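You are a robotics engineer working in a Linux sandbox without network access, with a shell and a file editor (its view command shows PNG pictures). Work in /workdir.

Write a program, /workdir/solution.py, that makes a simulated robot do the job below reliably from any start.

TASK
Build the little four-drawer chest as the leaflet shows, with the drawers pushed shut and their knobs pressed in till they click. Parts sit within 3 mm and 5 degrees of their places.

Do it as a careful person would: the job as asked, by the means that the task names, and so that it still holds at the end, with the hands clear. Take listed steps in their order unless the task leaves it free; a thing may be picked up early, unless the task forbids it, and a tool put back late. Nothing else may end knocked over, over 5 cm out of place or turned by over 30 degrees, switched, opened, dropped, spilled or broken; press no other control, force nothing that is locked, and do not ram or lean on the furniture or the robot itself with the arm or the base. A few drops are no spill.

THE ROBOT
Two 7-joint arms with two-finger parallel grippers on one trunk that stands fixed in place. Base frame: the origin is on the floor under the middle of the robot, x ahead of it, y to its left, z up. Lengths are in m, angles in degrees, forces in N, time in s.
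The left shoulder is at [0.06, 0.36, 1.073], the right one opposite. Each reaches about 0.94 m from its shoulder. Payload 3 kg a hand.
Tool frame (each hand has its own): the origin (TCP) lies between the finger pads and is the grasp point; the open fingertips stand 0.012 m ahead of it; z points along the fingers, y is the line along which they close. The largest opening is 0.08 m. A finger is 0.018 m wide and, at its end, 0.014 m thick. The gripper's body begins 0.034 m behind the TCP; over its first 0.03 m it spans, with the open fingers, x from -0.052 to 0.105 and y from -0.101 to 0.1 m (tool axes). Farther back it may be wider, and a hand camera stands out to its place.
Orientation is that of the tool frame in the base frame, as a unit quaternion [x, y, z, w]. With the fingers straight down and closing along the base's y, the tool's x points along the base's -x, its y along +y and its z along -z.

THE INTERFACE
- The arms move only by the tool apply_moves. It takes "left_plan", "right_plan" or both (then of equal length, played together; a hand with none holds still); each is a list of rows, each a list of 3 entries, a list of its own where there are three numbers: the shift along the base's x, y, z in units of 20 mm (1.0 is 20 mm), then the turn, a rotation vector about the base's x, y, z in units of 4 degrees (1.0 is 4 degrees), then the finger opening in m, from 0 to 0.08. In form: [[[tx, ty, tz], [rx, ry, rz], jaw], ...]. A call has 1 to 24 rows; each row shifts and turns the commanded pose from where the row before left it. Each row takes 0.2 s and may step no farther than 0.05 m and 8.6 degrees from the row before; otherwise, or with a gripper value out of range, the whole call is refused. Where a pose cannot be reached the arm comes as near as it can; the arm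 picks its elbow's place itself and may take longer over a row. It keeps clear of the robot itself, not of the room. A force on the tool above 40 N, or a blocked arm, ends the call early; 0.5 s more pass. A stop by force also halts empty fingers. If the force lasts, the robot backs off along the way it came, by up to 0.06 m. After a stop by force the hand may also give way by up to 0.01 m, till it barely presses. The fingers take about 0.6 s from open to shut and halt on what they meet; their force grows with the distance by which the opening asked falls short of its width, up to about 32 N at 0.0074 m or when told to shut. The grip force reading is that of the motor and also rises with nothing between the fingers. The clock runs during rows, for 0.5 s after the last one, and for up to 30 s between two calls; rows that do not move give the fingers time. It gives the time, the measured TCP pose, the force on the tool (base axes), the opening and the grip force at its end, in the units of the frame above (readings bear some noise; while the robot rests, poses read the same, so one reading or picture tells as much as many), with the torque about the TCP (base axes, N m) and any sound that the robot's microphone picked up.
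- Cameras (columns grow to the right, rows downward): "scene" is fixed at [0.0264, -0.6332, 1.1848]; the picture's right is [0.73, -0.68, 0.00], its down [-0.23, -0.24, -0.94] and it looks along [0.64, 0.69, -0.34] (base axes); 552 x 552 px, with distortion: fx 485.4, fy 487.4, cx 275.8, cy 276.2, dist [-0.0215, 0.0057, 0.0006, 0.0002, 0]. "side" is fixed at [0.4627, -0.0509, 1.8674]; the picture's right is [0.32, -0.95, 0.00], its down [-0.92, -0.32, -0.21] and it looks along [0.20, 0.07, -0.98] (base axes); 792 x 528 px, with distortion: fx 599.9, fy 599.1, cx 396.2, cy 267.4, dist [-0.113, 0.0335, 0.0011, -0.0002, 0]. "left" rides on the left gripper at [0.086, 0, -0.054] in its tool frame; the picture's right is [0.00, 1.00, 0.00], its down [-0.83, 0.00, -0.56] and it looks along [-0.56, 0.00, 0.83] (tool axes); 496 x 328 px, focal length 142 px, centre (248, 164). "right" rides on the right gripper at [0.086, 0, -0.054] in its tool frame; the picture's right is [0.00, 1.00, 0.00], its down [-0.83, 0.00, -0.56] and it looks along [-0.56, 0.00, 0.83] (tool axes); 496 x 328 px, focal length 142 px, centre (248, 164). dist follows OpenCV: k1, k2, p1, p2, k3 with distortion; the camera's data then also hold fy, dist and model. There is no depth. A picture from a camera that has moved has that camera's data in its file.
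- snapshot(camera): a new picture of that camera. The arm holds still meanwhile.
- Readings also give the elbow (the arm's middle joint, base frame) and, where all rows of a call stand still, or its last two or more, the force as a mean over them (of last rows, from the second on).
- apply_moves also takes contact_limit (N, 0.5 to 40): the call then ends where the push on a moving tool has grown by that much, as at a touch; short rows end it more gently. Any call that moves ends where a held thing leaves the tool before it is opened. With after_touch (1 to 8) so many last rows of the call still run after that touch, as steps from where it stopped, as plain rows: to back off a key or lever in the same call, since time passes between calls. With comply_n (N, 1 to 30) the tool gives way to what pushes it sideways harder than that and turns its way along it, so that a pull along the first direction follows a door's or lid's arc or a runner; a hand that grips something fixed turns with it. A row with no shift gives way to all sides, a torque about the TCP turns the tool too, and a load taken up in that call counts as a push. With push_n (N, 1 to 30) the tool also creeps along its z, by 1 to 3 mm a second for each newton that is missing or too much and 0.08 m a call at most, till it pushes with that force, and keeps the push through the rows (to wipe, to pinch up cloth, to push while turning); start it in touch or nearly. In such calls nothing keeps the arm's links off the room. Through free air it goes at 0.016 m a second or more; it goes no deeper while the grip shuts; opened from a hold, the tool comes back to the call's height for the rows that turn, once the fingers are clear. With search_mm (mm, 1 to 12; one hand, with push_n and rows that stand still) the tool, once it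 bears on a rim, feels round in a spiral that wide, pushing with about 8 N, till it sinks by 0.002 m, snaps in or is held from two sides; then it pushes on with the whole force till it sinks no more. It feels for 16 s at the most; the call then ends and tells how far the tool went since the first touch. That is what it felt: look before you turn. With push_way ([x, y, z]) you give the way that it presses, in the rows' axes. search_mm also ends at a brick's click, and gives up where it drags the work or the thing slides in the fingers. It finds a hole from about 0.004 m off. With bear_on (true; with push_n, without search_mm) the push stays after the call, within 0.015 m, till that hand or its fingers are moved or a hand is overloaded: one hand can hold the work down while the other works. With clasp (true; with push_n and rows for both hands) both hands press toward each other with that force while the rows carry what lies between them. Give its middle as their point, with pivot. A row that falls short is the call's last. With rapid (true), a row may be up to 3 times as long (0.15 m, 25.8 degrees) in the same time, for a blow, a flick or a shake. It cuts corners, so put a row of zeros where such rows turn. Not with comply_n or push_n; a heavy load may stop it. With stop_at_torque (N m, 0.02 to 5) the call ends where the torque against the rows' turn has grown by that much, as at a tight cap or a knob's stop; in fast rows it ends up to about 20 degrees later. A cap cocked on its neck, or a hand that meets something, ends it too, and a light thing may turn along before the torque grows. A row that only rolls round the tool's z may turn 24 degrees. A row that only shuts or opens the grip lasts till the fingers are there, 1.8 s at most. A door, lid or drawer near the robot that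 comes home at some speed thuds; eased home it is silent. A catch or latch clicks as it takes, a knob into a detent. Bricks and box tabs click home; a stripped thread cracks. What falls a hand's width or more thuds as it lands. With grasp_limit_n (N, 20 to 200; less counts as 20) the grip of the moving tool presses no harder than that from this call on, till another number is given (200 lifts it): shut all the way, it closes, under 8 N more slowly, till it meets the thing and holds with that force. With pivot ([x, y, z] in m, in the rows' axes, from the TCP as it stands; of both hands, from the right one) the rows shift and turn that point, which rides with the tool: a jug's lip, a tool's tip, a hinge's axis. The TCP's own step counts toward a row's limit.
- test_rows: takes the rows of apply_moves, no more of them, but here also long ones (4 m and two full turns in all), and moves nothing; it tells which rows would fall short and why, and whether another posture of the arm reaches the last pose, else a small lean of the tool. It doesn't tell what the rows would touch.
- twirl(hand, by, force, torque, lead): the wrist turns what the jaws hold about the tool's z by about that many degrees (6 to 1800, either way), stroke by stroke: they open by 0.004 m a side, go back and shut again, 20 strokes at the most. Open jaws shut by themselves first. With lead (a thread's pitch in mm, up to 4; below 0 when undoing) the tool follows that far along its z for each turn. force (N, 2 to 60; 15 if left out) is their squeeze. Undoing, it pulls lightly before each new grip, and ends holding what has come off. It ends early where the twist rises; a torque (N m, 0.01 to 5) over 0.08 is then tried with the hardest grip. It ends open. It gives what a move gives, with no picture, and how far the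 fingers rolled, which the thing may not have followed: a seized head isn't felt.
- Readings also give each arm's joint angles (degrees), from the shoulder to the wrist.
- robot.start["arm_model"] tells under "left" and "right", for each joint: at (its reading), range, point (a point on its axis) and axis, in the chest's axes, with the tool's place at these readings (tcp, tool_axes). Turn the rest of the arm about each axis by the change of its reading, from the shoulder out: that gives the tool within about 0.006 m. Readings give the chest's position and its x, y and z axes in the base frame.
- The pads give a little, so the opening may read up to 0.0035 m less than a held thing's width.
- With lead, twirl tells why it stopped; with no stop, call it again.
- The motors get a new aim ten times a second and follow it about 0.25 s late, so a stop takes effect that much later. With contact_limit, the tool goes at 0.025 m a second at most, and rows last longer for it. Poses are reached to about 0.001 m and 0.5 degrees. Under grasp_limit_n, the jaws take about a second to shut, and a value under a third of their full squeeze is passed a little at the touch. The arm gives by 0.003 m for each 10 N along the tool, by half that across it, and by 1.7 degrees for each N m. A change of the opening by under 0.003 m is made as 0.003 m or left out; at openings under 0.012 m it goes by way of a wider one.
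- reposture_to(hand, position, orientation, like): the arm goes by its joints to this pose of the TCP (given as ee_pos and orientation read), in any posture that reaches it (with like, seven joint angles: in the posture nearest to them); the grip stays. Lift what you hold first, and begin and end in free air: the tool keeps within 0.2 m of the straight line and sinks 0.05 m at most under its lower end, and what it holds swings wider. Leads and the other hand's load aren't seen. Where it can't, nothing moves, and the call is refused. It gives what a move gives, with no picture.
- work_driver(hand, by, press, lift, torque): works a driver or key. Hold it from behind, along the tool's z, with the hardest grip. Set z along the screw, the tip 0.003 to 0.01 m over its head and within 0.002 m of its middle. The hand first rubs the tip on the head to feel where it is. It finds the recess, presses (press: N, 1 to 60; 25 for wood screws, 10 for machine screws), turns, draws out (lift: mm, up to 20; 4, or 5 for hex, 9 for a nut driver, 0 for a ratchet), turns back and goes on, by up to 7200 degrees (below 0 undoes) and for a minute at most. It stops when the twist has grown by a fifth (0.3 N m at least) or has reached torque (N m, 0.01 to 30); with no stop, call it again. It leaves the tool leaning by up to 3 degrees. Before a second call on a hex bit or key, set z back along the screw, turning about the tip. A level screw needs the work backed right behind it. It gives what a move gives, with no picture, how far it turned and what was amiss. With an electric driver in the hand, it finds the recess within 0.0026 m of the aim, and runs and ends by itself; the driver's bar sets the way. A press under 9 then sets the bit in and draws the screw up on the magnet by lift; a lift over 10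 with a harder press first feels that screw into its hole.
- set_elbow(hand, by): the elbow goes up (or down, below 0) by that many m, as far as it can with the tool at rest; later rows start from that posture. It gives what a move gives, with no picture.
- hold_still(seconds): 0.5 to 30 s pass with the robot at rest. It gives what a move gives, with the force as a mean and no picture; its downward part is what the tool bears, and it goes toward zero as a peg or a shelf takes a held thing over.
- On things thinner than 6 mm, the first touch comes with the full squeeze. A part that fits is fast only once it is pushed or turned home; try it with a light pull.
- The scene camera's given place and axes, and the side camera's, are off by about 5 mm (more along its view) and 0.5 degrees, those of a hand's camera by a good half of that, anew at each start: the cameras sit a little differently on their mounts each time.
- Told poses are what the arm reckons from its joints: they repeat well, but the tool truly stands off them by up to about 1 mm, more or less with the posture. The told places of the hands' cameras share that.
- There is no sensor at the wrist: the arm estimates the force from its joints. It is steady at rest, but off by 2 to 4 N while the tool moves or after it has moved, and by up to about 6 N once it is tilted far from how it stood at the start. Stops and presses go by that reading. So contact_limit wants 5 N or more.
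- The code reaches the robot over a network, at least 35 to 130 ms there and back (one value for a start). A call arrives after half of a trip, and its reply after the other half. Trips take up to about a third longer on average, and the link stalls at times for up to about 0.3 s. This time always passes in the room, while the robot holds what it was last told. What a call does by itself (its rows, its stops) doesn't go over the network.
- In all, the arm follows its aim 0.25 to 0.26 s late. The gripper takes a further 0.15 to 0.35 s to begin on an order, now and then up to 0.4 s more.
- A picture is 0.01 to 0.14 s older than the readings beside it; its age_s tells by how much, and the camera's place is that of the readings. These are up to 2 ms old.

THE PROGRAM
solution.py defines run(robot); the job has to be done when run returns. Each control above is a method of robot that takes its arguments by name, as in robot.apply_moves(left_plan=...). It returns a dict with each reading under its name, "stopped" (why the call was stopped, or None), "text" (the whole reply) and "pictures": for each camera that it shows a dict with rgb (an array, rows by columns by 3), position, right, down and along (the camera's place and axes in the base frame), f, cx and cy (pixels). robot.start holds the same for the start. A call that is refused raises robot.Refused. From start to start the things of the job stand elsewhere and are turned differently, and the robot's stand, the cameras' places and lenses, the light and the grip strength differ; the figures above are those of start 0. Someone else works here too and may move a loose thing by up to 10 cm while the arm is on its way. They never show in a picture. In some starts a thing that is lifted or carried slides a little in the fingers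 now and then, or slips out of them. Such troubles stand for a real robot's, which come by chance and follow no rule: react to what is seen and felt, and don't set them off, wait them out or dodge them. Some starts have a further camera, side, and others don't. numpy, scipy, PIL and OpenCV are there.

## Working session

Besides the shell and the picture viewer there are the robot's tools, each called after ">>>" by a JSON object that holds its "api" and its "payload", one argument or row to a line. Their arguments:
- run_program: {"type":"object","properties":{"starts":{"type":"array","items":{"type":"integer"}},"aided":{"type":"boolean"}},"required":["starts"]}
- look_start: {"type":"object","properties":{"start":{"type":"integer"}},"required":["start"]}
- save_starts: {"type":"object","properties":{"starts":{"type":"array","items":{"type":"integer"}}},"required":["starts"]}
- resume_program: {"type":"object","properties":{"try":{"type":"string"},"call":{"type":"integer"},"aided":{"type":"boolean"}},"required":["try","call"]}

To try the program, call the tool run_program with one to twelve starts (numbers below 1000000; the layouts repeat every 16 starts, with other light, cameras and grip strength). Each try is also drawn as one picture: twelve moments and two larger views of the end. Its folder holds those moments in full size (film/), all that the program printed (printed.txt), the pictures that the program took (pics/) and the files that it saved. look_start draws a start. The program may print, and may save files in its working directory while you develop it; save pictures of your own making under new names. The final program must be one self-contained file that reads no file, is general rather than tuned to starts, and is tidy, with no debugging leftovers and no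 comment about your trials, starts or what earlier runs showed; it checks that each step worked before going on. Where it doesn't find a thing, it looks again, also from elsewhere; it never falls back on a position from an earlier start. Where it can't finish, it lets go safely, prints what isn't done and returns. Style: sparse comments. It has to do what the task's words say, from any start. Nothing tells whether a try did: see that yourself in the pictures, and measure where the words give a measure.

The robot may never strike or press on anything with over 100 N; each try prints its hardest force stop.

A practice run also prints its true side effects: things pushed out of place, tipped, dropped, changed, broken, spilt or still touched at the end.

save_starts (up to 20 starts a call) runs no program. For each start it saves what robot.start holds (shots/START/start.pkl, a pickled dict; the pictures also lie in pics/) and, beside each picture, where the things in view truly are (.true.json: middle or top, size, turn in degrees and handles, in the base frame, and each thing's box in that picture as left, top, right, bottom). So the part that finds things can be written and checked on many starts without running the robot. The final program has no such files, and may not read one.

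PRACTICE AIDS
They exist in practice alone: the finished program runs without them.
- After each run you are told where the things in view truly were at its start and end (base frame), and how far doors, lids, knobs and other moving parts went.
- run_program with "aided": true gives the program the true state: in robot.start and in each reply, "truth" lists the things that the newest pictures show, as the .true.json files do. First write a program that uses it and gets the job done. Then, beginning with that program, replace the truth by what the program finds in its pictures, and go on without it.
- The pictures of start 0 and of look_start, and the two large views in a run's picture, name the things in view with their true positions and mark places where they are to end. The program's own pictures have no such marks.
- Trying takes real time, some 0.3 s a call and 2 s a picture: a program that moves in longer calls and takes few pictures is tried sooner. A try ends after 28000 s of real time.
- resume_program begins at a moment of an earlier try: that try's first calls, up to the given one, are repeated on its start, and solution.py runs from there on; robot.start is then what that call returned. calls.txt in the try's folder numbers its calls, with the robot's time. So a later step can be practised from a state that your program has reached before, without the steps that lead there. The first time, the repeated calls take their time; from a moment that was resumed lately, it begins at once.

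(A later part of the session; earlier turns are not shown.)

>>> {"api": "run_program", "payload": {
  "starts": [83,84,85,87],
  "aided": true
}}

```text
start 83: the program ran to its end; ended at 882 s after 674 calls; force stops 0; side effects: none; picture: runs/063_start83/film.png
truly, at the start (base frame, m): chest plinth middle [0.875, 0.051, 0.751], turned -179.0 degrees; left side panel middle [0.688, 0.412, 0.801], turned -90.0 degrees; right side panel middle [0.688, 0.288, 0.801], turned -90.0 degrees; middle panel middle [0.685, 0.35, 0.801], turned -90.0 degrees; back panel middle [0.7, 0.21, 0.797], turned 0.0 degrees; dowel middle [0.785, 0.235, 0.764], turned 38.0 degrees; dowel middle [0.724, 0.146, 0.755], turned 115.0 degrees; chest top middle [0.833, 0.362, 0.768], turned 88.0 degrees; small drawer middle [0.832, -0.121, 0.771], turned -90.0 degrees; small drawer middle [0.832, -0.194, 0.771], turned -90.0 degrees; small drawer middle [0.832, -0.267, 0.771], turned -90.0 degrees; small drawer middle [0.832, -0.34, 0.771], turned -90.0 degrees; drawer knob middle [0.706, -0.12, 0.758], turned -90.0 degrees; drawer knob middle [0.706, -0.193, 0.758], turned -90.0 degrees; drawer knob middle [0.706, -0.266, 0.758], turned -90.0 degrees; drawer knob middle [0.706, -0.339, 0.758], turned -90.0 degrees
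truly, at the end (base frame, m): chest plinth middle [0.735, 0.068, 0.751], turned -92.0 degrees; left side panel middle [0.74, 0.132, 0.806], turned -93.0 degrees; right side panel middle [0.735, 0.003, 0.806], turned -92.0 degrees; middle panel middle [0.732, 0.068, 0.806], turned -92.0 degrees; back panel middle [0.782, 0.066, 0.81], turned -92.0 degrees; dowel middle [0.732, 0.001, 0.859], turned -56.0 degrees; dowel middle [0.738, 0.135, 0.859], turned 114.0 degrees; chest top middle [0.734, 0.068, 0.877], turned 87.0 degrees; small drawer middle [0.73, 0.034, 0.835], turned -92.0 degrees; small drawer middle [0.734, 0.102, 0.784], turned -92.0 degrees; small drawer middle [0.731, 0.034, 0.784], turned -92.0 degrees; small drawer middle [0.734, 0.102, 0.835], turned -92.0 degrees; drawer knob middle [0.681, 0.104, 0.784], turned -92.0 degrees; drawer knob middle [0.678, 0.036, 0.784], turned -92.0 degrees; drawer knob middle [0.678, 0.036, 0.835], turned -92.0 degrees; drawer knob middle [0.681, 0.104, 0.835], turned -92.0 degrees
_be15 ey66 g_p174 pan208 pan239 pan284 pan323 dow381 dow421 top450 dra499 507 dra541 548 trouble: the drawer is not where it was
dra645 653 dra741 748 kno775 kno800 kno826 kno864

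start 84: the program ran to its end; ended at 970 s after 703 calls; force stops 0; side effects: none; picture: runs/063_start84/film.png
truly, at the start (base frame, m): chest plinth middle [0.758, -0.007, 0.751], turned 84.0 degrees; left side panel middle [0.634, 0.356, 0.801], turned -89.0 degrees; right side panel middle [0.635, 0.232, 0.801], turned -89.0 degrees; middle panel middle [0.632, 0.294, 0.801], turned -89.0 degrees; back panel middle [0.648, 0.154, 0.797], turned 1.0 degrees; dowel middle [0.642, 0.033, 0.755], turned -110.0 degrees; dowel middle [0.752, 0.129, 0.764], turned -27.0 degrees; chest top middle [0.796, 0.301, 0.768], turned -89.0 degrees; small drawer middle [0.782, -0.171, 0.771], turned -90.0 degrees; small drawer middle [0.782, -0.244, 0.771], turned -90.0 degrees; small drawer middle [0.782, -0.317, 0.771], turned -90.0 degrees; small drawer middle [0.782, -0.39, 0.771], turned -90.0 degrees; drawer knob middle [0.656, -0.17, 0.758], turned -90.0 degrees; drawer knob middle [0.656, -0.243, 0.758], turned -90.0 degrees; drawer knob middle [0.656, -0.316, 0.758], turned -90.0 degrees; drawer knob middle [0.656, -0.389, 0.758], turned -90.0 degrees
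truly, at the end (base frame, m): chest plinth middle [0.676, 0.013, 0.751], turned -89.0 degrees; left side panel middle [0.677, 0.077, 0.806], turned -89.0 degrees; right side panel middle [0.68, -0.052, 0.806], turned -89.0 degrees; middle panel middle [0.672, 0.012, 0.806], turned -89.0 degrees; back panel middle [0.723, 0.014, 0.81], turned -89.0 degrees; dowel middle [0.674, 0.079, 0.859], turned 73.0 degrees; dowel middle [0.678, -0.055, 0.859], turned -72.0 degrees; chest top middle [0.676, 0.012, 0.877], turned -89.0 degrees; small drawer middle [0.674, -0.021, 0.835], turned -89.0 degrees; small drawer middle [0.673, 0.046, 0.784], turned -89.0 degrees; small drawer middle [0.673, -0.021, 0.784], turned -88.0 degrees; small drawer middle [0.672, 0.046, 0.835], turned -89.0 degrees; drawer knob middle [0.62, 0.045, 0.784], turned -89.0 degrees; drawer knob middle [0.621, -0.022, 0.784], turned -88.0 degrees; drawer knob middle [0.621, -0.022, 0.835], turned -89.0 degrees; drawer knob middle [0.619, 0.045, 0.835], turned -89.0 degrees
_be16 ey68 g_p155 pan195 pan235 pan267 pan304 dow359 dow439 top476 dra525 533 dra567 575 dra620 629 dra718 727 kno758 kno782 kno865 kno951

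start 85: the program ran to its end; ended at 1014 s after 699 calls; force stops 0; side effects: none; picture: runs/063_start85/film.png
truly, at the start (base frame, m): chest plinth middle [0.808, 0.084, 0.751], turned 84.0 degrees; left side panel middle [0.627, 0.455, 0.801], turned -92.0 degrees; right side panel middle [0.623, 0.331, 0.801], turned -92.0 degrees; middle panel middle [0.622, 0.393, 0.801], turned -92.0 degrees; back panel middle [0.632, 0.252, 0.797], turned -2.0 degrees; dowel middle [0.626, 0.1, 0.755], turned -5.0 degrees; dowel middle [0.638, 0.125, 0.755], turned -8.0 degrees; chest top middle [0.824, 0.4, 0.768], turned 60.0 degrees; small drawer middle [0.782, -0.071, 0.771], turned -90.0 degrees; small drawer middle [0.782, -0.144, 0.771], turned -90.0 degrees; small drawer middle [0.782, -0.217, 0.771], turned -90.0 degrees; small drawer middle [0.782, -0.29, 0.771], turned -90.0 degrees; drawer knob middle [0.656, -0.07, 0.758], turned -90.0 degrees; drawer knob middle [0.656, -0.143, 0.758], turned -90.0 degrees; drawer knob middle [0.656, -0.216, 0.758], turned -90.0 degrees; drawer knob middle [0.656, -0.289, 0.758], turned -90.0 degrees
truly, at the end (base frame, m): chest plinth middle [0.683, 0.112, 0.751], turned -89.0 degrees; left side panel middle [0.685, 0.177, 0.806], turned -89.0 degrees; right side panel middle [0.687, 0.048, 0.806], turned -89.0 degrees; middle panel middle [0.68, 0.112, 0.806], turned -89.0 degrees; back panel middle [0.73, 0.113, 0.81], turned -89.0 degrees; dowel middle [0.682, 0.18, 0.859], turned 173.0 degrees; dowel middle [0.684, 0.046, 0.859], turned 170.0 degrees; chest top middle [0.682, 0.114, 0.877], turned 91.0 degrees; small drawer middle [0.68, 0.078, 0.835], turned -89.0 degrees; small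 drawer middle [0.68, 0.146, 0.784], turned -89.0 degrees; small drawer middle [0.681, 0.078, 0.784], turned -89.0 degrees; small drawer middle [0.68, 0.146, 0.835], turned -89.0 degrees; drawer knob middle [0.628, 0.145, 0.784], turned -89.0 degrees; drawer knob middle [0.628, 0.077, 0.784], turned -89.0 degrees; drawer knob middle [0.628, 0.077, 0.835], turned -89.0 degrees; drawer knob middle [0.628, 0.145, 0.835], turned -89.0 degrees
_be17 ey72 g_p229 pan262 pan294 pan328 pan368 dow443 dow511 top540 dra595 603 dra640 648 dra686 694 dra792 802 kno842 kno875 kno904 kno994

start 87: the program ran to its end; ended at 1036 s after 825 calls; force stops 0; side effects: none; picture: runs/063_start87/film.png
truly, at the start (base frame, m): chest plinth middle [0.825, 0.044, 0.751], turned -88.0 degrees; left side panel middle [0.68, 0.422, 0.801], turned -90.0 degrees; right side panel middle [0.68, 0.298, 0.801], turned -90.0 degrees; middle panel middle [0.677, 0.36, 0.801], turned -90.0 degrees; back panel middle [0.692, 0.22, 0.797], turned 0.0 degrees; dowel middle [0.774, 0.16, 0.755], turned 43.0 degrees; dowel middle [0.686, 0.199, 0.764], turned -132.0 degrees; chest top middle [0.872, 0.327, 0.768], turned 174.0 degrees; small drawer middle [0.832, -0.121, 0.771], turned -90.0 degrees; small drawer middle [0.832, -0.194, 0.771], turned -90.0 degrees; small drawer middle [0.832, -0.267, 0.771], turned -90.0 degrees; small drawer middle [0.832, -0.34, 0.771], turned -90.0 degrees; drawer knob middle [0.706, -0.12, 0.758], turned -90.0 degrees; drawer knob middle [0.706, -0.193, 0.758], turned -90.0 degrees; drawer knob middle [0.706, -0.266, 0.758], turned -90.0 degrees; drawer knob middle [0.706, -0.339, 0.758], turned -90.0 degrees
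truly, at the end (base frame, m): chest plinth middle [0.735, 0.075, 0.751], turned -87.0 degrees; left side panel middle [0.734, 0.139, 0.806], turned -87.0 degrees; right side panel middle [0.741, 0.011, 0.806], turned -87.0 degrees; middle panel middle [0.731, 0.075, 0.806], turned -87.0 degrees; back panel middle [0.781, 0.078, 0.81], turned -87.0 degrees; dowel middle [0.73, 0.142, 0.859], turned -143.0 degrees; dowel middle [0.737, 0.008, 0.861], turned 59.0 degrees; chest top middle [0.733, 0.075, 0.877], turned 93.0 degrees; small drawer middle [0.73, 0.108, 0.784], turned -87.0 degrees; small drawer middle [0.734, 0.042, 0.784], turned -87.0 degrees; small drawer middle [0.73, 0.109, 0.835], turned -87.0 degrees; small drawer middle [0.734, 0.041, 0.835], turned -87.0 degrees; drawer knob middle [0.677, 0.106, 0.784], turned -87.0 degrees; drawer knob middle [0.704, -0.196, 0.765], turned -102.0 degrees; drawer knob middle [0.706, -0.268, 0.758], turned -90.0 degrees; drawer knob middle [0.707, -0.341, 0.758], turned -90.0 degrees
_be16 ey67 g_p145 pan179 pan208 pan238 pan274 dow324 dow403 top434 dra480 488 dra520 528 dra560 568 dra601 609 kno634 trouble: the knob does not click in
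trouble: the knob does not click in
trouble: the knob has been moved
trouble: the knob does not click in
trouble: the knob does not click in
Not finished: the knob does not click in - not fitted: knob, knob, knob
```

```bash
cd /workdir; grep -c leant runs/063*/trace.txt; python3 tv.py 063_start87 612 700 | cut -c1-135 | head -75
```

```text
runs/063_start83/trace.txt:0
runs/063_start84/trace.txt:0
runs/063_start85/trace.txt:0
runs/063_start87/trace.txt:0
#S v88 knob m0.87 [706.1 -120.9 757.4] r[-90] T[-0.1 0.9 0.6]
#S v89 knob m0.85 [705.5 -121.2 757.4] r[-90] T[0.5 1.2 0.6]
615.6 r n6 {cl: 6} [694.9 -121.9 768.4] r[179.6 -47 0.3] F[-1.1 0.7 -0.8] w299 
#H v90 knob m0.84 off [0 0.9 -0.8] r[0] T[-1 0.7 0.7]
#S v90 plinth m0.72 [731.6 73.2 739.6] r[-88.6] T[-0.6 0.8 0.4]
#H v91 knob m0.71 off [0 0.4 -0.8] r[-0] T[0.2 1.2 0.6]
#S v91 plinth m0.69 [731.9 72.9 739.5] r[-89] T[-0.9 1.1 0.5]
#H v92 knob m0.73 off [0.1 0.5 -0.8] r[-0] T[-0.3 1.3 0.2]
#S v92 plinth m0.66 [731.7 72.9 739.5] r[-88.9] T[-0.7 1.1 0.5]
629.5 r n6 {cl: 6} [654.4 105 795.5] r[-179.9 -47.1 1.2] F[-1 1.1 -1.5] w167 
630.9 r n3 {cl: 6} [664.1 105.6 795.2] r[-179.9 -47.1 1.2] F[0.2 1 -1.1] w167 heard: snap | TOUCH3
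# # fit_knob
#S v93 knob m0.82 [704.9 -195.6 757.4] r[-90] T[1.1 0.6 0.6]
#S v94 knob m0.86 [705.2 -196.7 757.4] r[-90.1] T[0.8 1.7 0.6]
641.0 r n6 {cl: 6} [694.2 -197 768.6] r[-179.8 -47 -0.5] F[0 1 -0.7] w306 
#H v95 knob m0.69 off [0.1 1 -0.6] r[-0] T[0.1 1 1.5]
#S v95 plinth m0.72 [731.1 73.4 739.8] r[-88.9] T[-0.1 0.6 0.2]
#H v96 knob m0.63 off [0.1 1 -0.6] r[-0] T[0.8 0.7 2.3]
#S v96 plinth m0.74 [730.8 73.5 740.1] r[-88.7] T[0.2 0.5 -0.1]
653.6 r n6 {cl: 6} [654.8 37.9 795.3] r[-179.8 -47 1.1] F[0 0.8 -1] w167 
654.7 r n3 {cl: 6} [658 37.9 795.6] r[-179.7 -47 1] F[0.2 0.2 -0.4] w167 TOUCH3
655.8 r n3 {p: 9} [659 38.9 794.8] r[-179.9 -46.7 1.2] F[-9.3 -1 0.2] w167 
656.5 r n1 [653.3 38.1 795.7] r[-179.9 -46.8 1.2] F[-0.8 0.7 -1.6] w167 
657.3 r n1 {cl: 6} [655.9 37.8 796.7] r[-179.9 -46.8 1.2] F[-0.2 1.4 -1.8] w167 
658.4 r n3 {cl: 6} [658.5 38.7 797.1] r[-179.9 -46.8 1.2] F[-0.1 0.1 -2] w167 TOUCH3
659.6 r n3 {p: 9} [658.8 39.1 797] r[-179.8 -46.4 1] F[-10.1 -1.7 -0.8] w167 
660.3 r n1 [653.6 38.3 796.7] r[179.9 -47 1.3] F[-0.4 0.1 -0.7] w167 
661.1 r n1 {cl: 6} [655.9 38.3 793.8] r[179.9 -47 1.3] F[-0.3 0.6 -0.6] w167 
662.3 r n3 {cl: 6} [659 38.8 794] r[179.9 -47 1.3] F[0.9 1 -1.4] w167 TOUCH3
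663.4 r n3 {p: 9} [659.7 38.9 793] r[179.9 -46.6 1.4] F[-8.3 -0.4 -1.5] w167 
664.2 r n1 [654.5 38.4 794.3] r[180 -46.8 0.9] F[1.3 1.4 -0.6] w167 
664.9 r n1 {cl: 6} [656.9 37.4 796.3] r[179.9 -46.8 1] F[0.2 1.8 -0.7] w167 
666.1 r n3 {cl: 6} [659.5 37.2 795.8] r[179.9 -46.8 1] F[0.8 1.6 -1.5] w167 TOUCH3
667.3 r n3 {p: 9} [660.7 37.9 794.7] r[179.9 -46.5 1] F[-8.8 -0.3 -0.7] w167 
668.0 r n1 [654.7 36.9 796] r[179.9 -46.8 1] F[0.7 0.4 -0.9] w167 
668.8 r n1 {cl: 6} [658 39.7 796.1] r[179.9 -46.8 1] F[0.4 0.3 -0.9] w167 
670.0 r n3 {cl: 6} [660.2 40.3 794.5] r[179.9 -46.8 1] F[0.8 0.7 -0.6] w167 TOUCH3
671.1 r n3 {p: 9} [661.4 40.5 794.2] r[179.9 -46.4 1] F[-9.2 -1.1 -1.8] w167 
671.9 r n1 [655.4 39.7 795.3] r[179.8 -47 1.1] F[0.9 0.4 -0.8] w167 
672.6 r n1 {cl: 6} [658.4 38.7 799.4] r[179.8 -47 1.1] F[0.3 2.1 -1.6] w167 
673.7 r n2 {cl: 6} [661.6 39 799.7] r[179.8 -47 1.1] F[-0.1 0.4 -2.6] w167 TOUCH2
675.4 r n6 {p: 12} [665.8 39.9 796.6] r[179.7 -46.6 1.2] F[-11.1 -2.4 -4.3] w167 
677.2 r n6 {p: 17} [669.7 40.6 796.7] r[179.7 -46.7 1.5] F[-14.2 -0.4 -3.3] w167 
678.9 r n6 {p: 23} [673.4 40.9 796.5] r[179.8 -46.4 1.6] F[-21.7 -3.3 -2.5] w167 
#H v97 knob m0.25 off [0.1 1 -3.8] r[-0] T[-6.5 1.4 10.1]
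#S v97 plinth m0.78 [734.8 74.1 739.8] r[-88.2] T[-0.8 0.9 0.2]
#H v98 knob m0.29 off [0.1 1 -3.8] r[-0] T[-5.9 0.6 9.9]
#S v98 plinth m0.73 [734.4 74.1 739.9] r[-88] T[-0.4 0.9 0.1]
685.1 r n6 {cl: 6} [659.8 37.9 798.8] r[-179.5 -46.7 1.6] F[-0.7 0.9 -1.4] w167 
686.3 r n3 {cl: 6} [672.1 38.5 798.7] r[-179.5 -46.6 1.6] F[-1.9 1 -2.3] w167 
688.0 r n6 {p: 12} [672.5 38.8 798.9] r[-179.5 -46.5 1.6] F[-11.8 -2.5 -1] w167 
689.8 r n6 {p: 17} [672.8 38.8 798.9] r[-179.5 -46.5 1.6] F[-16.8 -4.2 -0.3] w167 
691.5 r n6 {p: 23} [673.3 39.2 798.8] r[-179.5 -46.4 1.6] F[-22.4 -6.7 0.7] w167 
#H v99 knob m0.38 off [0.1 1 -3.8] r[-0] T[-5.7 0.4 10]
#S v99 plinth m0.64 [734.3 74.4 739.8] r[-88] T[-0.3 0.6 0.2]
#H v100 knob m0.47 off [0.1 5 -3.8] r[0] T[-9.7 0.1 10.2]
#S v100 plinth m0.68 [734.2 74.3 739.9] r[-88] T[-0.2 0.7 0.1]
#H v101 knob m0.36 off [0.1 5 -3.8] r[0] T[-10.3 0.2 10.5]
#S v101 plinth m0.63 [734 74.2 739.9] r[-88] T[-0 0.8 0.1]
698.8 r n6 {cl: 6} [653.7 38.2 798.3] r[-179.8 -46.9 1.5] F[0.6 0.3 -0.8] w167 
699.9 r n3 {cl: 6} [668.1 38.8 798.2] r[-179.7 -46.9 1.4] F[0.3 0.7 -1.4] w167 
```

```bash
cd /workdir; wc -l src/*; cat src/j_handler.py
```

```text
    77 src/a_base.py
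   132 src/b_shapes.py
    27 src/c_parts.py
   272 src/d_vision.py
   191 src/d_visionb.py
    52 src/e_kin.py
   196 src/f_arm.py
   273 src/g_world.py
   209 src/h_mover.py
   131 src/i_seer.py
   393 src/j_handler.py
   380 src/k_job.py
  2333 total


# ---------------------------------------------------------------- picking up and putting down

# The tool's pose in the part's frame, the opening to come with, the width read when it is held,
# and how far off the middle the open fingers come down.
Grip = namedtuple("Grip", "pose jaw width aside", defaults=[0])
Carry = namedtuple("Carry", "part grip way risk")
FRONT_TILT = 47


def grips(point, headings, tilts, jaw, width, flip=False):
    return [Grip(tool_at(np.array(point) * MM, heading, tilt, flip), jaw * MM, width * MM)
            for tilt in tilts for heading in headings]


def fingertip(T, jaw=0.0):
    """The lowest point of the fingers, or the middle of their lowest edge."""
    x, y = -np.sign(T[2, :2]) * (np.abs(T[2, :2]) > 0.1)
    return move(T, (0.009 * x, (0.0145 + jaw / 2) * y, 0.0124))


def on_tips(T, jaw=0.0):
    """The tool pose that has the lowest point of its fingers where T has its origin."""
    return shifted(T, T[:3, 3] - fingertip(T, jaw))


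def pinch(point, side, heading, tilt, flip, width):
    """The fingers' very tips on a narrow thing, coming from one side along the part's x."""
    tool = mm(*point) @ turn("y", 90 * side) @ on_tips(tool_at((0, 0, 0), heading, tilt, flip))
    return Grip(tool, (width + 14) * MM, width * MM)


PANEL_GRIPS = grips((0, 0, 90), (90, -90), (0, 15, 28), 32, 12)
BACK_GRIPS = [grip for x in (-34, 34) for grip in grips((x, 0, 87.5), (0, 180), (0, 12), 22, 6)]
# A dowel has to lie along the whole pad, or it tilts when it is pressed. By its head it can only be moved aside.
DOWEL_GRIPS = [grip._replace(pose=grip.pose @ mm(x, 0, 0)) for tilt, x in ((0, 0), (20, 0), (0, 4), (0, -4), (36, 0))
               for grip in grips((0, 0, 22), range(0, 360, 30), (tilt,), 24, 7)]
HEAD_GRIPS = [grip._replace(pose=raised(grip.pose, 9 * MM)) for grip in DOWEL_GRIPS]
TOP_GRIPS = grips((0, 0, 33), (0, 180), (0, 20, 35), 40, 14)
DRAWER_GRIPS = [grip._replace(aside=aside * MM) for jaw, aside in ((59, 0), (59, 1.2), (59, -1.2), (57, 0))
                for grip in grips((0, -43.5, 41), (90,), (FRONT_TILT,), jaw, 54, True)]
KNOB_GRIPS = grips((0, -11, 11), (90,), (FRONT_TILT,), 30, 16.5, True)
SHIFTING_GRIPS = {DOWEL: DOWEL_GRIPS + HEAD_GRIPS,
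                  DRAWER: grips((0, -42, 44), (0, 180), (0, 15), 26, 9),
                  KNOB: grips((0, -6.7, 8.5), (90, -90), (0,), 30, 16.5) + grips((0, 0, 8), (0, 180), (0, 15), 38, 25.4)
                  + grips((0, -6.7, 10.5), (90, -90), (20,), 30, 16.5)}
# A lying panel is lifted by one end of its rib; the other hand then takes it by the other end of its top edge.
RIB_GRIPS = [pinch((7.1 * side, -30 * end, 56.5), side, 90 * end, tilt, flip, 5)
             for tilt in (12, 0, 28) for flip in (False, True) for end in (1, -1) for side in (1, -1)]
END_GRIPS = [grip for flip in (False, True) for end in (1, -1)
             for grip in grips((0, -25 * end, 90), (90 * end,), (15, 28), 32, 12, flip)]
# Offsets in mm at which a held part feels for its opening: along the finger pads, and across them.
PECKS = [(0, 0), (1.6, 0), (-1.6, 0), (0, 1.3), (0, -1.3), (3.2, 0), (-3.2, 0), (4.8, 0), (-4.8, 0)]


def backed(T, height):
    """The tool drawn back along its fingers till it is so much higher."""
    return shifted(T, T[:3, 2] * height / T[2, 2])


def taking(part, grip):
    return part.pose @ grip.pose @ frame((0, grip.aside, 0))


def safest_first(options):
    """Puts off the options with little room for the fingers, and even more those that have failed before."""
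    later = []
    for option in options:
        if option[2].risk:
            later.append(option)
        else:
            yield option
    yield from sorted(later, key=lambda option: option[2].risk)


def lifted(take):
    """Where the tool takes a thing first: up, and a hand that leans far also back, from under what overhangs it."""
    return backed(raised(take, 0.012), 0.03 * (take[2, 2] > -0.72))


def leaning(corner, roll, pitch):
    """A panel's lean that makes one corner of its foot the lowest point."""
    side, end = np.sign(corner[:2])
    return frame(corner) @ turn("y", side * roll) @ turn("x", -end * pitch) @ frame(-corner)


def misfit(shape, T, seat):
    """How far the lower part of a shape is from its seat, as a share of what is allowed."""
    points = shape.points[shape.points[:, 2] < 0.02]
    return np.abs((move(T, points) - move(seat, points)) / (0.003, 0.003, 0.0025)).max()


class Handler(Seer):
    def __init__(self, robot):
        super().__init__(robot)
        self.misses = []

    def carries(self, parts, grips, ref, way):
        """Options for taking one of the parts along the way, a list of its poses in the frame of ref."""
        for part, grip in itertools.product(parts, grips):
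            take, put = taking(part, grip), [ref.pose @ X @ grip.pose for X in way]
            top = max(take[2, 3] + part.shape.high[2] + 0.03, put[0][2, 3])
            across = [at_height(lifted(take), top), at_height(put[0], top)]
            poses = [backed(take, 0.045), take, lifted(take), *across, *put]
            fetching = sampled([take, poses[0], raised(poses[0], 0.08), *poses[:4]], 0.015, 9)
            for arm in self.nearest_arms(take, put[-1]):
                things, others = self.obstacles(arm), self.obstacles(arm, part)
                if (arm is not self.steadying and in_range(arm, poses) and clear(fetching, grip.jaw, things)
                        and clear(sampled(poses[4:], 0.015, 9), grip.jaw, others)):
                    tight = part.shape is DOWEL and not clear(fetching[:4], grip.jaw, others, 3 * MM)
                    failed = sum(apart(take, T)[0] < 2 * MM and abs(take[:3, 1] @ T[:3, 1]) > 0.99 for T in self.misses)
                    yield arm, poses, Carry(part, grip, way, tight + 2 * failed)

    def fetch(self, options):
        """Picks up the part of the first option that works; returns the arm and the way for it, or None."""
        option = self.choose(safest_first(options))
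        if option:
            arm, _, carry = option
            self.grasp(arm, carry.part, carry.grip)
            return arm, carry.way

    def approach(self, arm, part, grip):
        """Brings the open fingers to just over the part, as the hand's camera sees it."""
        take, planned = functools.partial(taking, part, grip), part.pose
        hover = move(part.pose, part.shape.points)[:, 2].max() - take()[2, 3] + 0.022
        arm.jaw = grip.jaw
        self.travel(arm, backed(take(), max(hover + 0.02, 0.045)))
        if part.shape is DOWEL:
            self.sight_dowel(arm, part, backed(take(), hover))
            return arm.go(backed(take(), hover - 0.006), pace=0.02)
        sideways = self.side_views(arm, part) if part.shape is BACK else []  # it is taken edge on
        for _ in range(4):
            moved = self.sight(arm.look(), part, earlier=sideways)
            if np.any(np.greater(apart(planned, part.pose), (0.012, 8))):
                raise Trouble(f"the {part.name} has been moved")
            if moved < 1.5 * MM and arm.pose[2, 3] < take()[2, 3] + hover + 0.01:
                break
            arm.go(backed(take(), hover), pace=0.02)

    def grasp(self, arm, part, grip):
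        self.approach(arm, part, grip)
        take = taking(part, grip)
        if arm.feel(between(arm.aim, take)[:3]) and arm.pose[2, 3] > take[2, 3] + 2.5 * MM:
            self.misses.append(take)
            raise Trouble(f"the fingers met something on their way to the {part.name}", part)
        for tries_left in (1, 0):
            arm.grip(0)
            arm.rest()
            excess = arm.width - grip.width
            if abs(excess) < 3 * MM:
                break
            arm.grip(grip.jaw)
            if excess < 0 or not tries_left:
                self.misses.append(take)
                raise Trouble(f"the fingers missed the {part.name}", part)
            arm.shift(UP * 2 * MM)  # they may have shut on its holder
        arm.grip_used, arm.held, part.origin = grip, part, part.pose
        offset = (inv(arm.pose) @ take)[:3, 3] * (1, 0, 1)
        part.pose = part.gripped = shifted(inv(grip.pose), offset)
        part.hand = arm.hand
        if arm.other.held:
            giver, arm.other.held = arm.other, None
            giver.grip(giver.grip_used.jaw)
            giver.shift(-giver.pose[:3, 2] * 0.1)
        taken = arm.aim
        arm.go(raised(taken, 0.012), lifted(taken), pace=0.008)

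    def release(self, arm, away):
        part, arm.held = arm.held, None
        part.pose, part.hand = arm.pose @ part.pose, None
        arm.grip(arm.grip_used.jaw)
        arm.rest(1)
        arm.shift(away, 0.01)

    def tool_for(self, arm, pose):
        return pose @ inv(arm.held.pose)

    def short(self, arm, pose, way):
        """How far the held part still has to go along the way to get to a pose."""
        return between(arm.pose @ arm.held.pose, pose)[:3] @ way

    def advance(self, arm, pose, limit=6):
        """Moves the held part to a pose, by the hand's true lean, unless it touches something first."""
        reached = frame(arm.aim[:3, 3], arm.pose[:3, :3]) @ arm.held.pose
        return arm.feel(between(reached, pose)[:3], limit)

    def observe(self, arm, ref):
        """Measures the held part and the chest in one picture."""
        view, chest = arm.look(), self.world.chest
        self.sight_held(view, arm.held)
        if arm.held.shape is DRAWER and (arm.grip_used.pose @ arm.held.pose)[2, 3] < -6 * MM:
            raise Trouble("the drawer has slid to the fingertips")
        if arm.held is not self.world.top and self.sight(view, chest, 0.4) > 0.012:  # the top hides it
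            raise Trouble("the chest has been moved")
        if ref is not chest:
            ref.pose, play = chest.pose @ ref.seat, 1.5 if ref.shape is DOWEL_HOLE else 0.7  # a side panel may lean
            fit([view], {ref: sigmas(play, 0.7, 0, 0, 0, 0.5, chest.pose[:3, :3])}, self.world.scene, (2, 1.2))

    def align(self, arm, ref, X, standoff=None):
        """Brings the held part to X in the frame of ref, as the hand's camera sees the two."""
        for look in range(4):
            self.observe(arm, ref)
            goal = self.tool_for(arm, ref.pose @ X)
            off, angle = apart(arm.aim, goal)
            if look and off < MM and angle < 0.4:
                break
            if standoff is not None and (off > 4 * MM or angle > 2):
                arm.go(self.tool_for(arm, ref.pose @ standoff), pace=0.008)
            arm.go(goal, pace=0.008)

    def enter(self, arm, goal, way, depth, sunk):
        """Gets the held part to sink so far into an opening of this depth before the goal; feels for it if need be."""
        aside, start = arm.pose[:3, 1], depth + 0.003
        across, inside = unit(np.cross(aside, way)), depth - sunk
        firm = arm.held.shape is not BACK  # a push on its corner would swing that in the fingers
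        for a, b in PECKS:
            offset = (a * across + b * aside) * MM
            if not self.advance(arm, shifted(goal, offset - way * start)):
                self.advance(arm, shifted(goal, offset - way * max(depth - 0.022, -0.004)))
            if firm and self.short(arm, goal, way) > inside:
                arm.press(way, 9, 3)
            if self.short(arm, goal, way) < inside:
                arm.held.pose = arm.held.gripped = shifted(arm.held.pose, -offset @ arm.pose[:3, :3])
                return True
            start = self.short(arm, goal, way) + 0.003
            arm.shift(-way * 0.01)  # half of it only takes the push off
        if firm:
            self.advance(arm, shifted(goal, -way * inside))
            arm.press(way, 9, 2, search_mm=3)
        return self.short(arm, goal, way) < inside

    def corner_first(self, arm, goal, corner):
        """Dips a corner of the leaning panel into its slot, slides it to the slot's end and side, and rights it."""
        side, end = np.sign(corner[:2])
        stages = [(-2, -2.5, 5, 1.5), (-2, 1, 5, 1.5), (-2, 2, 5, 0), (1.5, 2, 5, 0), (2.5, 2, 0, 0)]
        poses = [goal @ mm(side * x, end * y, 7) @ leaning(corner, roll, pitch) for x, y, roll, pitch in stages]
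        arm.go(self.tool_for(arm, raised(poses[0], 0.008)), pace=0.008)
        self.advance(arm, raised(poses[0], -0.005), 5)
        tools = sampled([self.tool_for(arm, T) for T in poses], 0.002, 1)
        arm.play([between(A, B) for A, B in zip(tools, tools[1:])], push_n=6, push_way=[0, 0, -1])

    def into_hole(self, arm, goal, depth):
        """Sinks the held dowel into its hole, feeling round for it if need be. One that has slid down touches early."""
        if not self.advance(arm, raised(goal, depth + 0.003)):
            self.advance(arm, raised(goal, 0.006))
        rim = max(depth, self.short(arm, goal, -UP))
        for force, options in ((12, {}), (9, {"search_mm": 3}), (15, {})):
            if self.short(arm, goal, -UP) > rim - 0.005:
                arm.press(-UP, force, 3, **options)
        return self.short(arm, goal, -UP) < rim - 0.0035

    def lower(self, arm, seat, depth, corner=None):
        """Lowers the held part into its seat on the chest, which it enters so far above it."""
        part, chest = arm.held, self.world.chest
        above = raised(seat, depth + 0.018)
        self.travel(arm, self.tool_for(arm, chest.pose @ above))
        for _ in range(3):
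            self.align(arm, chest, raised(seat, depth + 0.01))
            goal = chest.pose @ seat
            if corner is not None:
                self.corner_first(arm, goal, corner)
            elif self.enter(arm, goal, -UP, depth, min(depth / 4, 0.018)):
                if self.short(arm, goal, -UP) > 2 * MM:
                    arm.feel(-UP * (self.short(arm, goal, -UP) + 0.004), 12)
            elif part.shape is BACK:
                break
            arm.press(-UP, 12, 3)
            # A part that is well inside is not lifted again, as that would lift its seat too.
            inside = abs(self.short(arm, goal, -UP)) < (0.6 * depth if corner is None else 1.8 * MM)
            if not inside:
                self.observe(arm, chest)
            if inside or misfit(part.shape, arm.pose @ part.pose, chest.pose @ seat) < 1:
                return self.leave_seated(arm, seat, goal, self.short(arm, goal, -UP) > 2 * MM)
            arm.shift(UP * (depth + 0.017 - self.short(arm, goal, -UP)), 0.006)
        arm.go(self.tool_for(arm, chest.pose @ above), pace=0.008)
        raise Trouble(f"the {part.name} does not go into its seat", chest)

    def leave_seated(self, arm, seat, goal, high):
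        part = arm.held
        self.release(arm, UP * 0.043)
        if high:
            self.tamp(arm, part, goal)
        self.world.attach(part, seat)
        self.sight(arm.look(), self.world.chest, 0.35)

    def tamp(self, arm, part, goal):
        """Pushes a part down to the goal with the shut fingertips, which also feel whether it is there."""
        head = move(goal, (0, 0, part.shape.high[2]))

        def proud():
            return fingertip(arm.pose)[2] - head[2]

        arm.grip(0)
        self.try_travel(arm, tool_at(head + UP * (0.04 + max(0, between(goal, part.pose)[2])), yaw_of(arm.aim) + 180))
        arm.go(shifted(arm.aim, (head - fingertip(arm.aim)) * (1, 1, 0)), pace=0.015)
        arm.feel(-UP * (proud() + 0.003))
        arm.press(-UP, 12, 5)
        if proud() > 1.2 * MM:
            arm.press(-UP, 30, 8, bear_on=True)
            for _ in range(15):
                before = proud()
                arm.call("hold_still", seconds=6)
                if before - proud() < 0.2 * MM:
                    break
        left = proud()
        arm.shift(UP * 0.048, 0.008)
        if abs(left) > 5 * MM:
            raise Trouble(f"the {part.name} is not in its seat", part)
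        if left > 3 * MM:
            print(f"The {part.name} stands {left / MM:.0f} mm proud of its place.")

    def set_down(self, arm, pose, height=0.018):
        """Sets the held part down by feel, from so high over its place."""
        part = arm.held
        self.travel(arm, self.tool_for(arm, raised(pose, height)))
        self.sight_held(arm.look(), part)
        arm.go(self.tool_for(arm, raised(pose, height)), pace=0.008)
        arm.feel(-UP * (height + 0.008), 5)
        self.release(arm, -arm.pose[:3, 2] * 0.04)
        part.pose = pose
        self.sight(arm.look(), part)

    def put_back(self, arm):
        """Returns what the hand holds to where it was taken, else sets it down on what is below."""
        part = arm.held
        for alone, height in itertools.product((False, True), (0.06, 0.03, 0.09)):
            if alone:
                self.leave_chest()
            if self.route(arm, self.tool_for(arm, raised(part.origin, height))):
                return self.set_down(arm, part.origin, height)
        arm.feel(-UP * (move(arm.pose @ part.pose, part.shape.points)[:, 2].min() - self.world.level + 0.005), 5)
        self.release(arm, UP * 0.04)
        raise Trouble(f"the {part.name} could not be put back", part)

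    def let_go(self, arm):
        """Frees the hand of what it holds, or draws it back from what it is close to."""
        if arm.held:
            self.put_back(arm)
        elif arm is not self.steadying and not clear([arm.pose], arm.width, self.obstacles(arm), 0.004):
            arm.shift(-arm.pose[:3, 2] * 0.04, 0.01)

    def relocate(self, part, places):
        """Sets the part down at the first of the places that an arm can take it to."""
        bench = self.world.bench
        for T in places:
            way = [inv(bench.pose) @ X for X in (raised(T, 0.015), T)]
            taken = self.fetch(self.carries([part], SHIFTING_GRIPS[part.shape], bench, way))
            if taken:
                self.set_down(taken[0], T)
                return True

    def receipts(self, giver, tool, pose, part, ways):
        """Options for the other hand to take a panel at this pose, off the giver's tool, along one of the ways."""
        for grip, way in ways:
            take = pose @ grip.pose
            poses = [backed(take, 0.065), take] + [self.world.chest.pose @ X @ grip.pose for X in way]
            if take[2, 2] < -0.4 and clear(sampled(poses[:2], 0.02, 9), grip.jaw, [hand_at(tool, 0.02)], 0.008):
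                yield giver.other, poses, Carry(part, grip, way, 0)

    def offers(self, part, ways):
        """Options for lifting a panel by its rib to where the other hand can take it."""
        bench, y = self.world.bench, self.world.gap_middle(0.1)[0]
        for yaw, lean, grip, hand in itertools.product((0, 35, -35, 70, -70), (45, 60), RIB_GRIPS, (1, -1)):
            side = np.sign(grip.pose[0, 3])
            X = flat(0.08, y, 0.17, 90 * hand * side + yaw) @ turn("y", -side * lean)
            ribbed = np.isclose((side * part.shape.points[:, 0]).max(), 12 * MM)
            for arm, poses, carry in self.carries([part] * int(ribbed), [grip], bench, [X]):
                onward = self.receipts(arm, poses[-1], bench.pose @ X, part, ways)
                if arm.hand == HANDS[hand < 0] and any(self.postures(taker, way) for taker, way, _ in onward):
                    yield arm, poses, carry

    def hand_over(self, part, ways):
        """Gets a lying panel into a hand by its top edge; returns what fetch does."""
        taken = self.fetch(self.offers(part, ways))
        if not taken:
            return None
        giver, (X,) = taken
        self.travel(giver, self.tool_for(giver, self.world.bench.pose @ X))
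        self.sight_held(giver.look(), part)
        held, origin = part.pose, part.origin
        part.pose, part.hand, self.steadying = giver.pose @ held, None, giver
        try:
            taken = self.fetch(self.receipts(giver, giver.pose, part.pose, part, ways))
        finally:
            self.steadying = None
            part.origin = origin if giver.held else part.holder.pose @ part.home
            if giver.held:
                part.pose, part.hand = held, giver.hand
        if not taken:
            raise Trouble(f"the other hand cannot take the {part.name}")
        self.retire(giver)
        return taken
```

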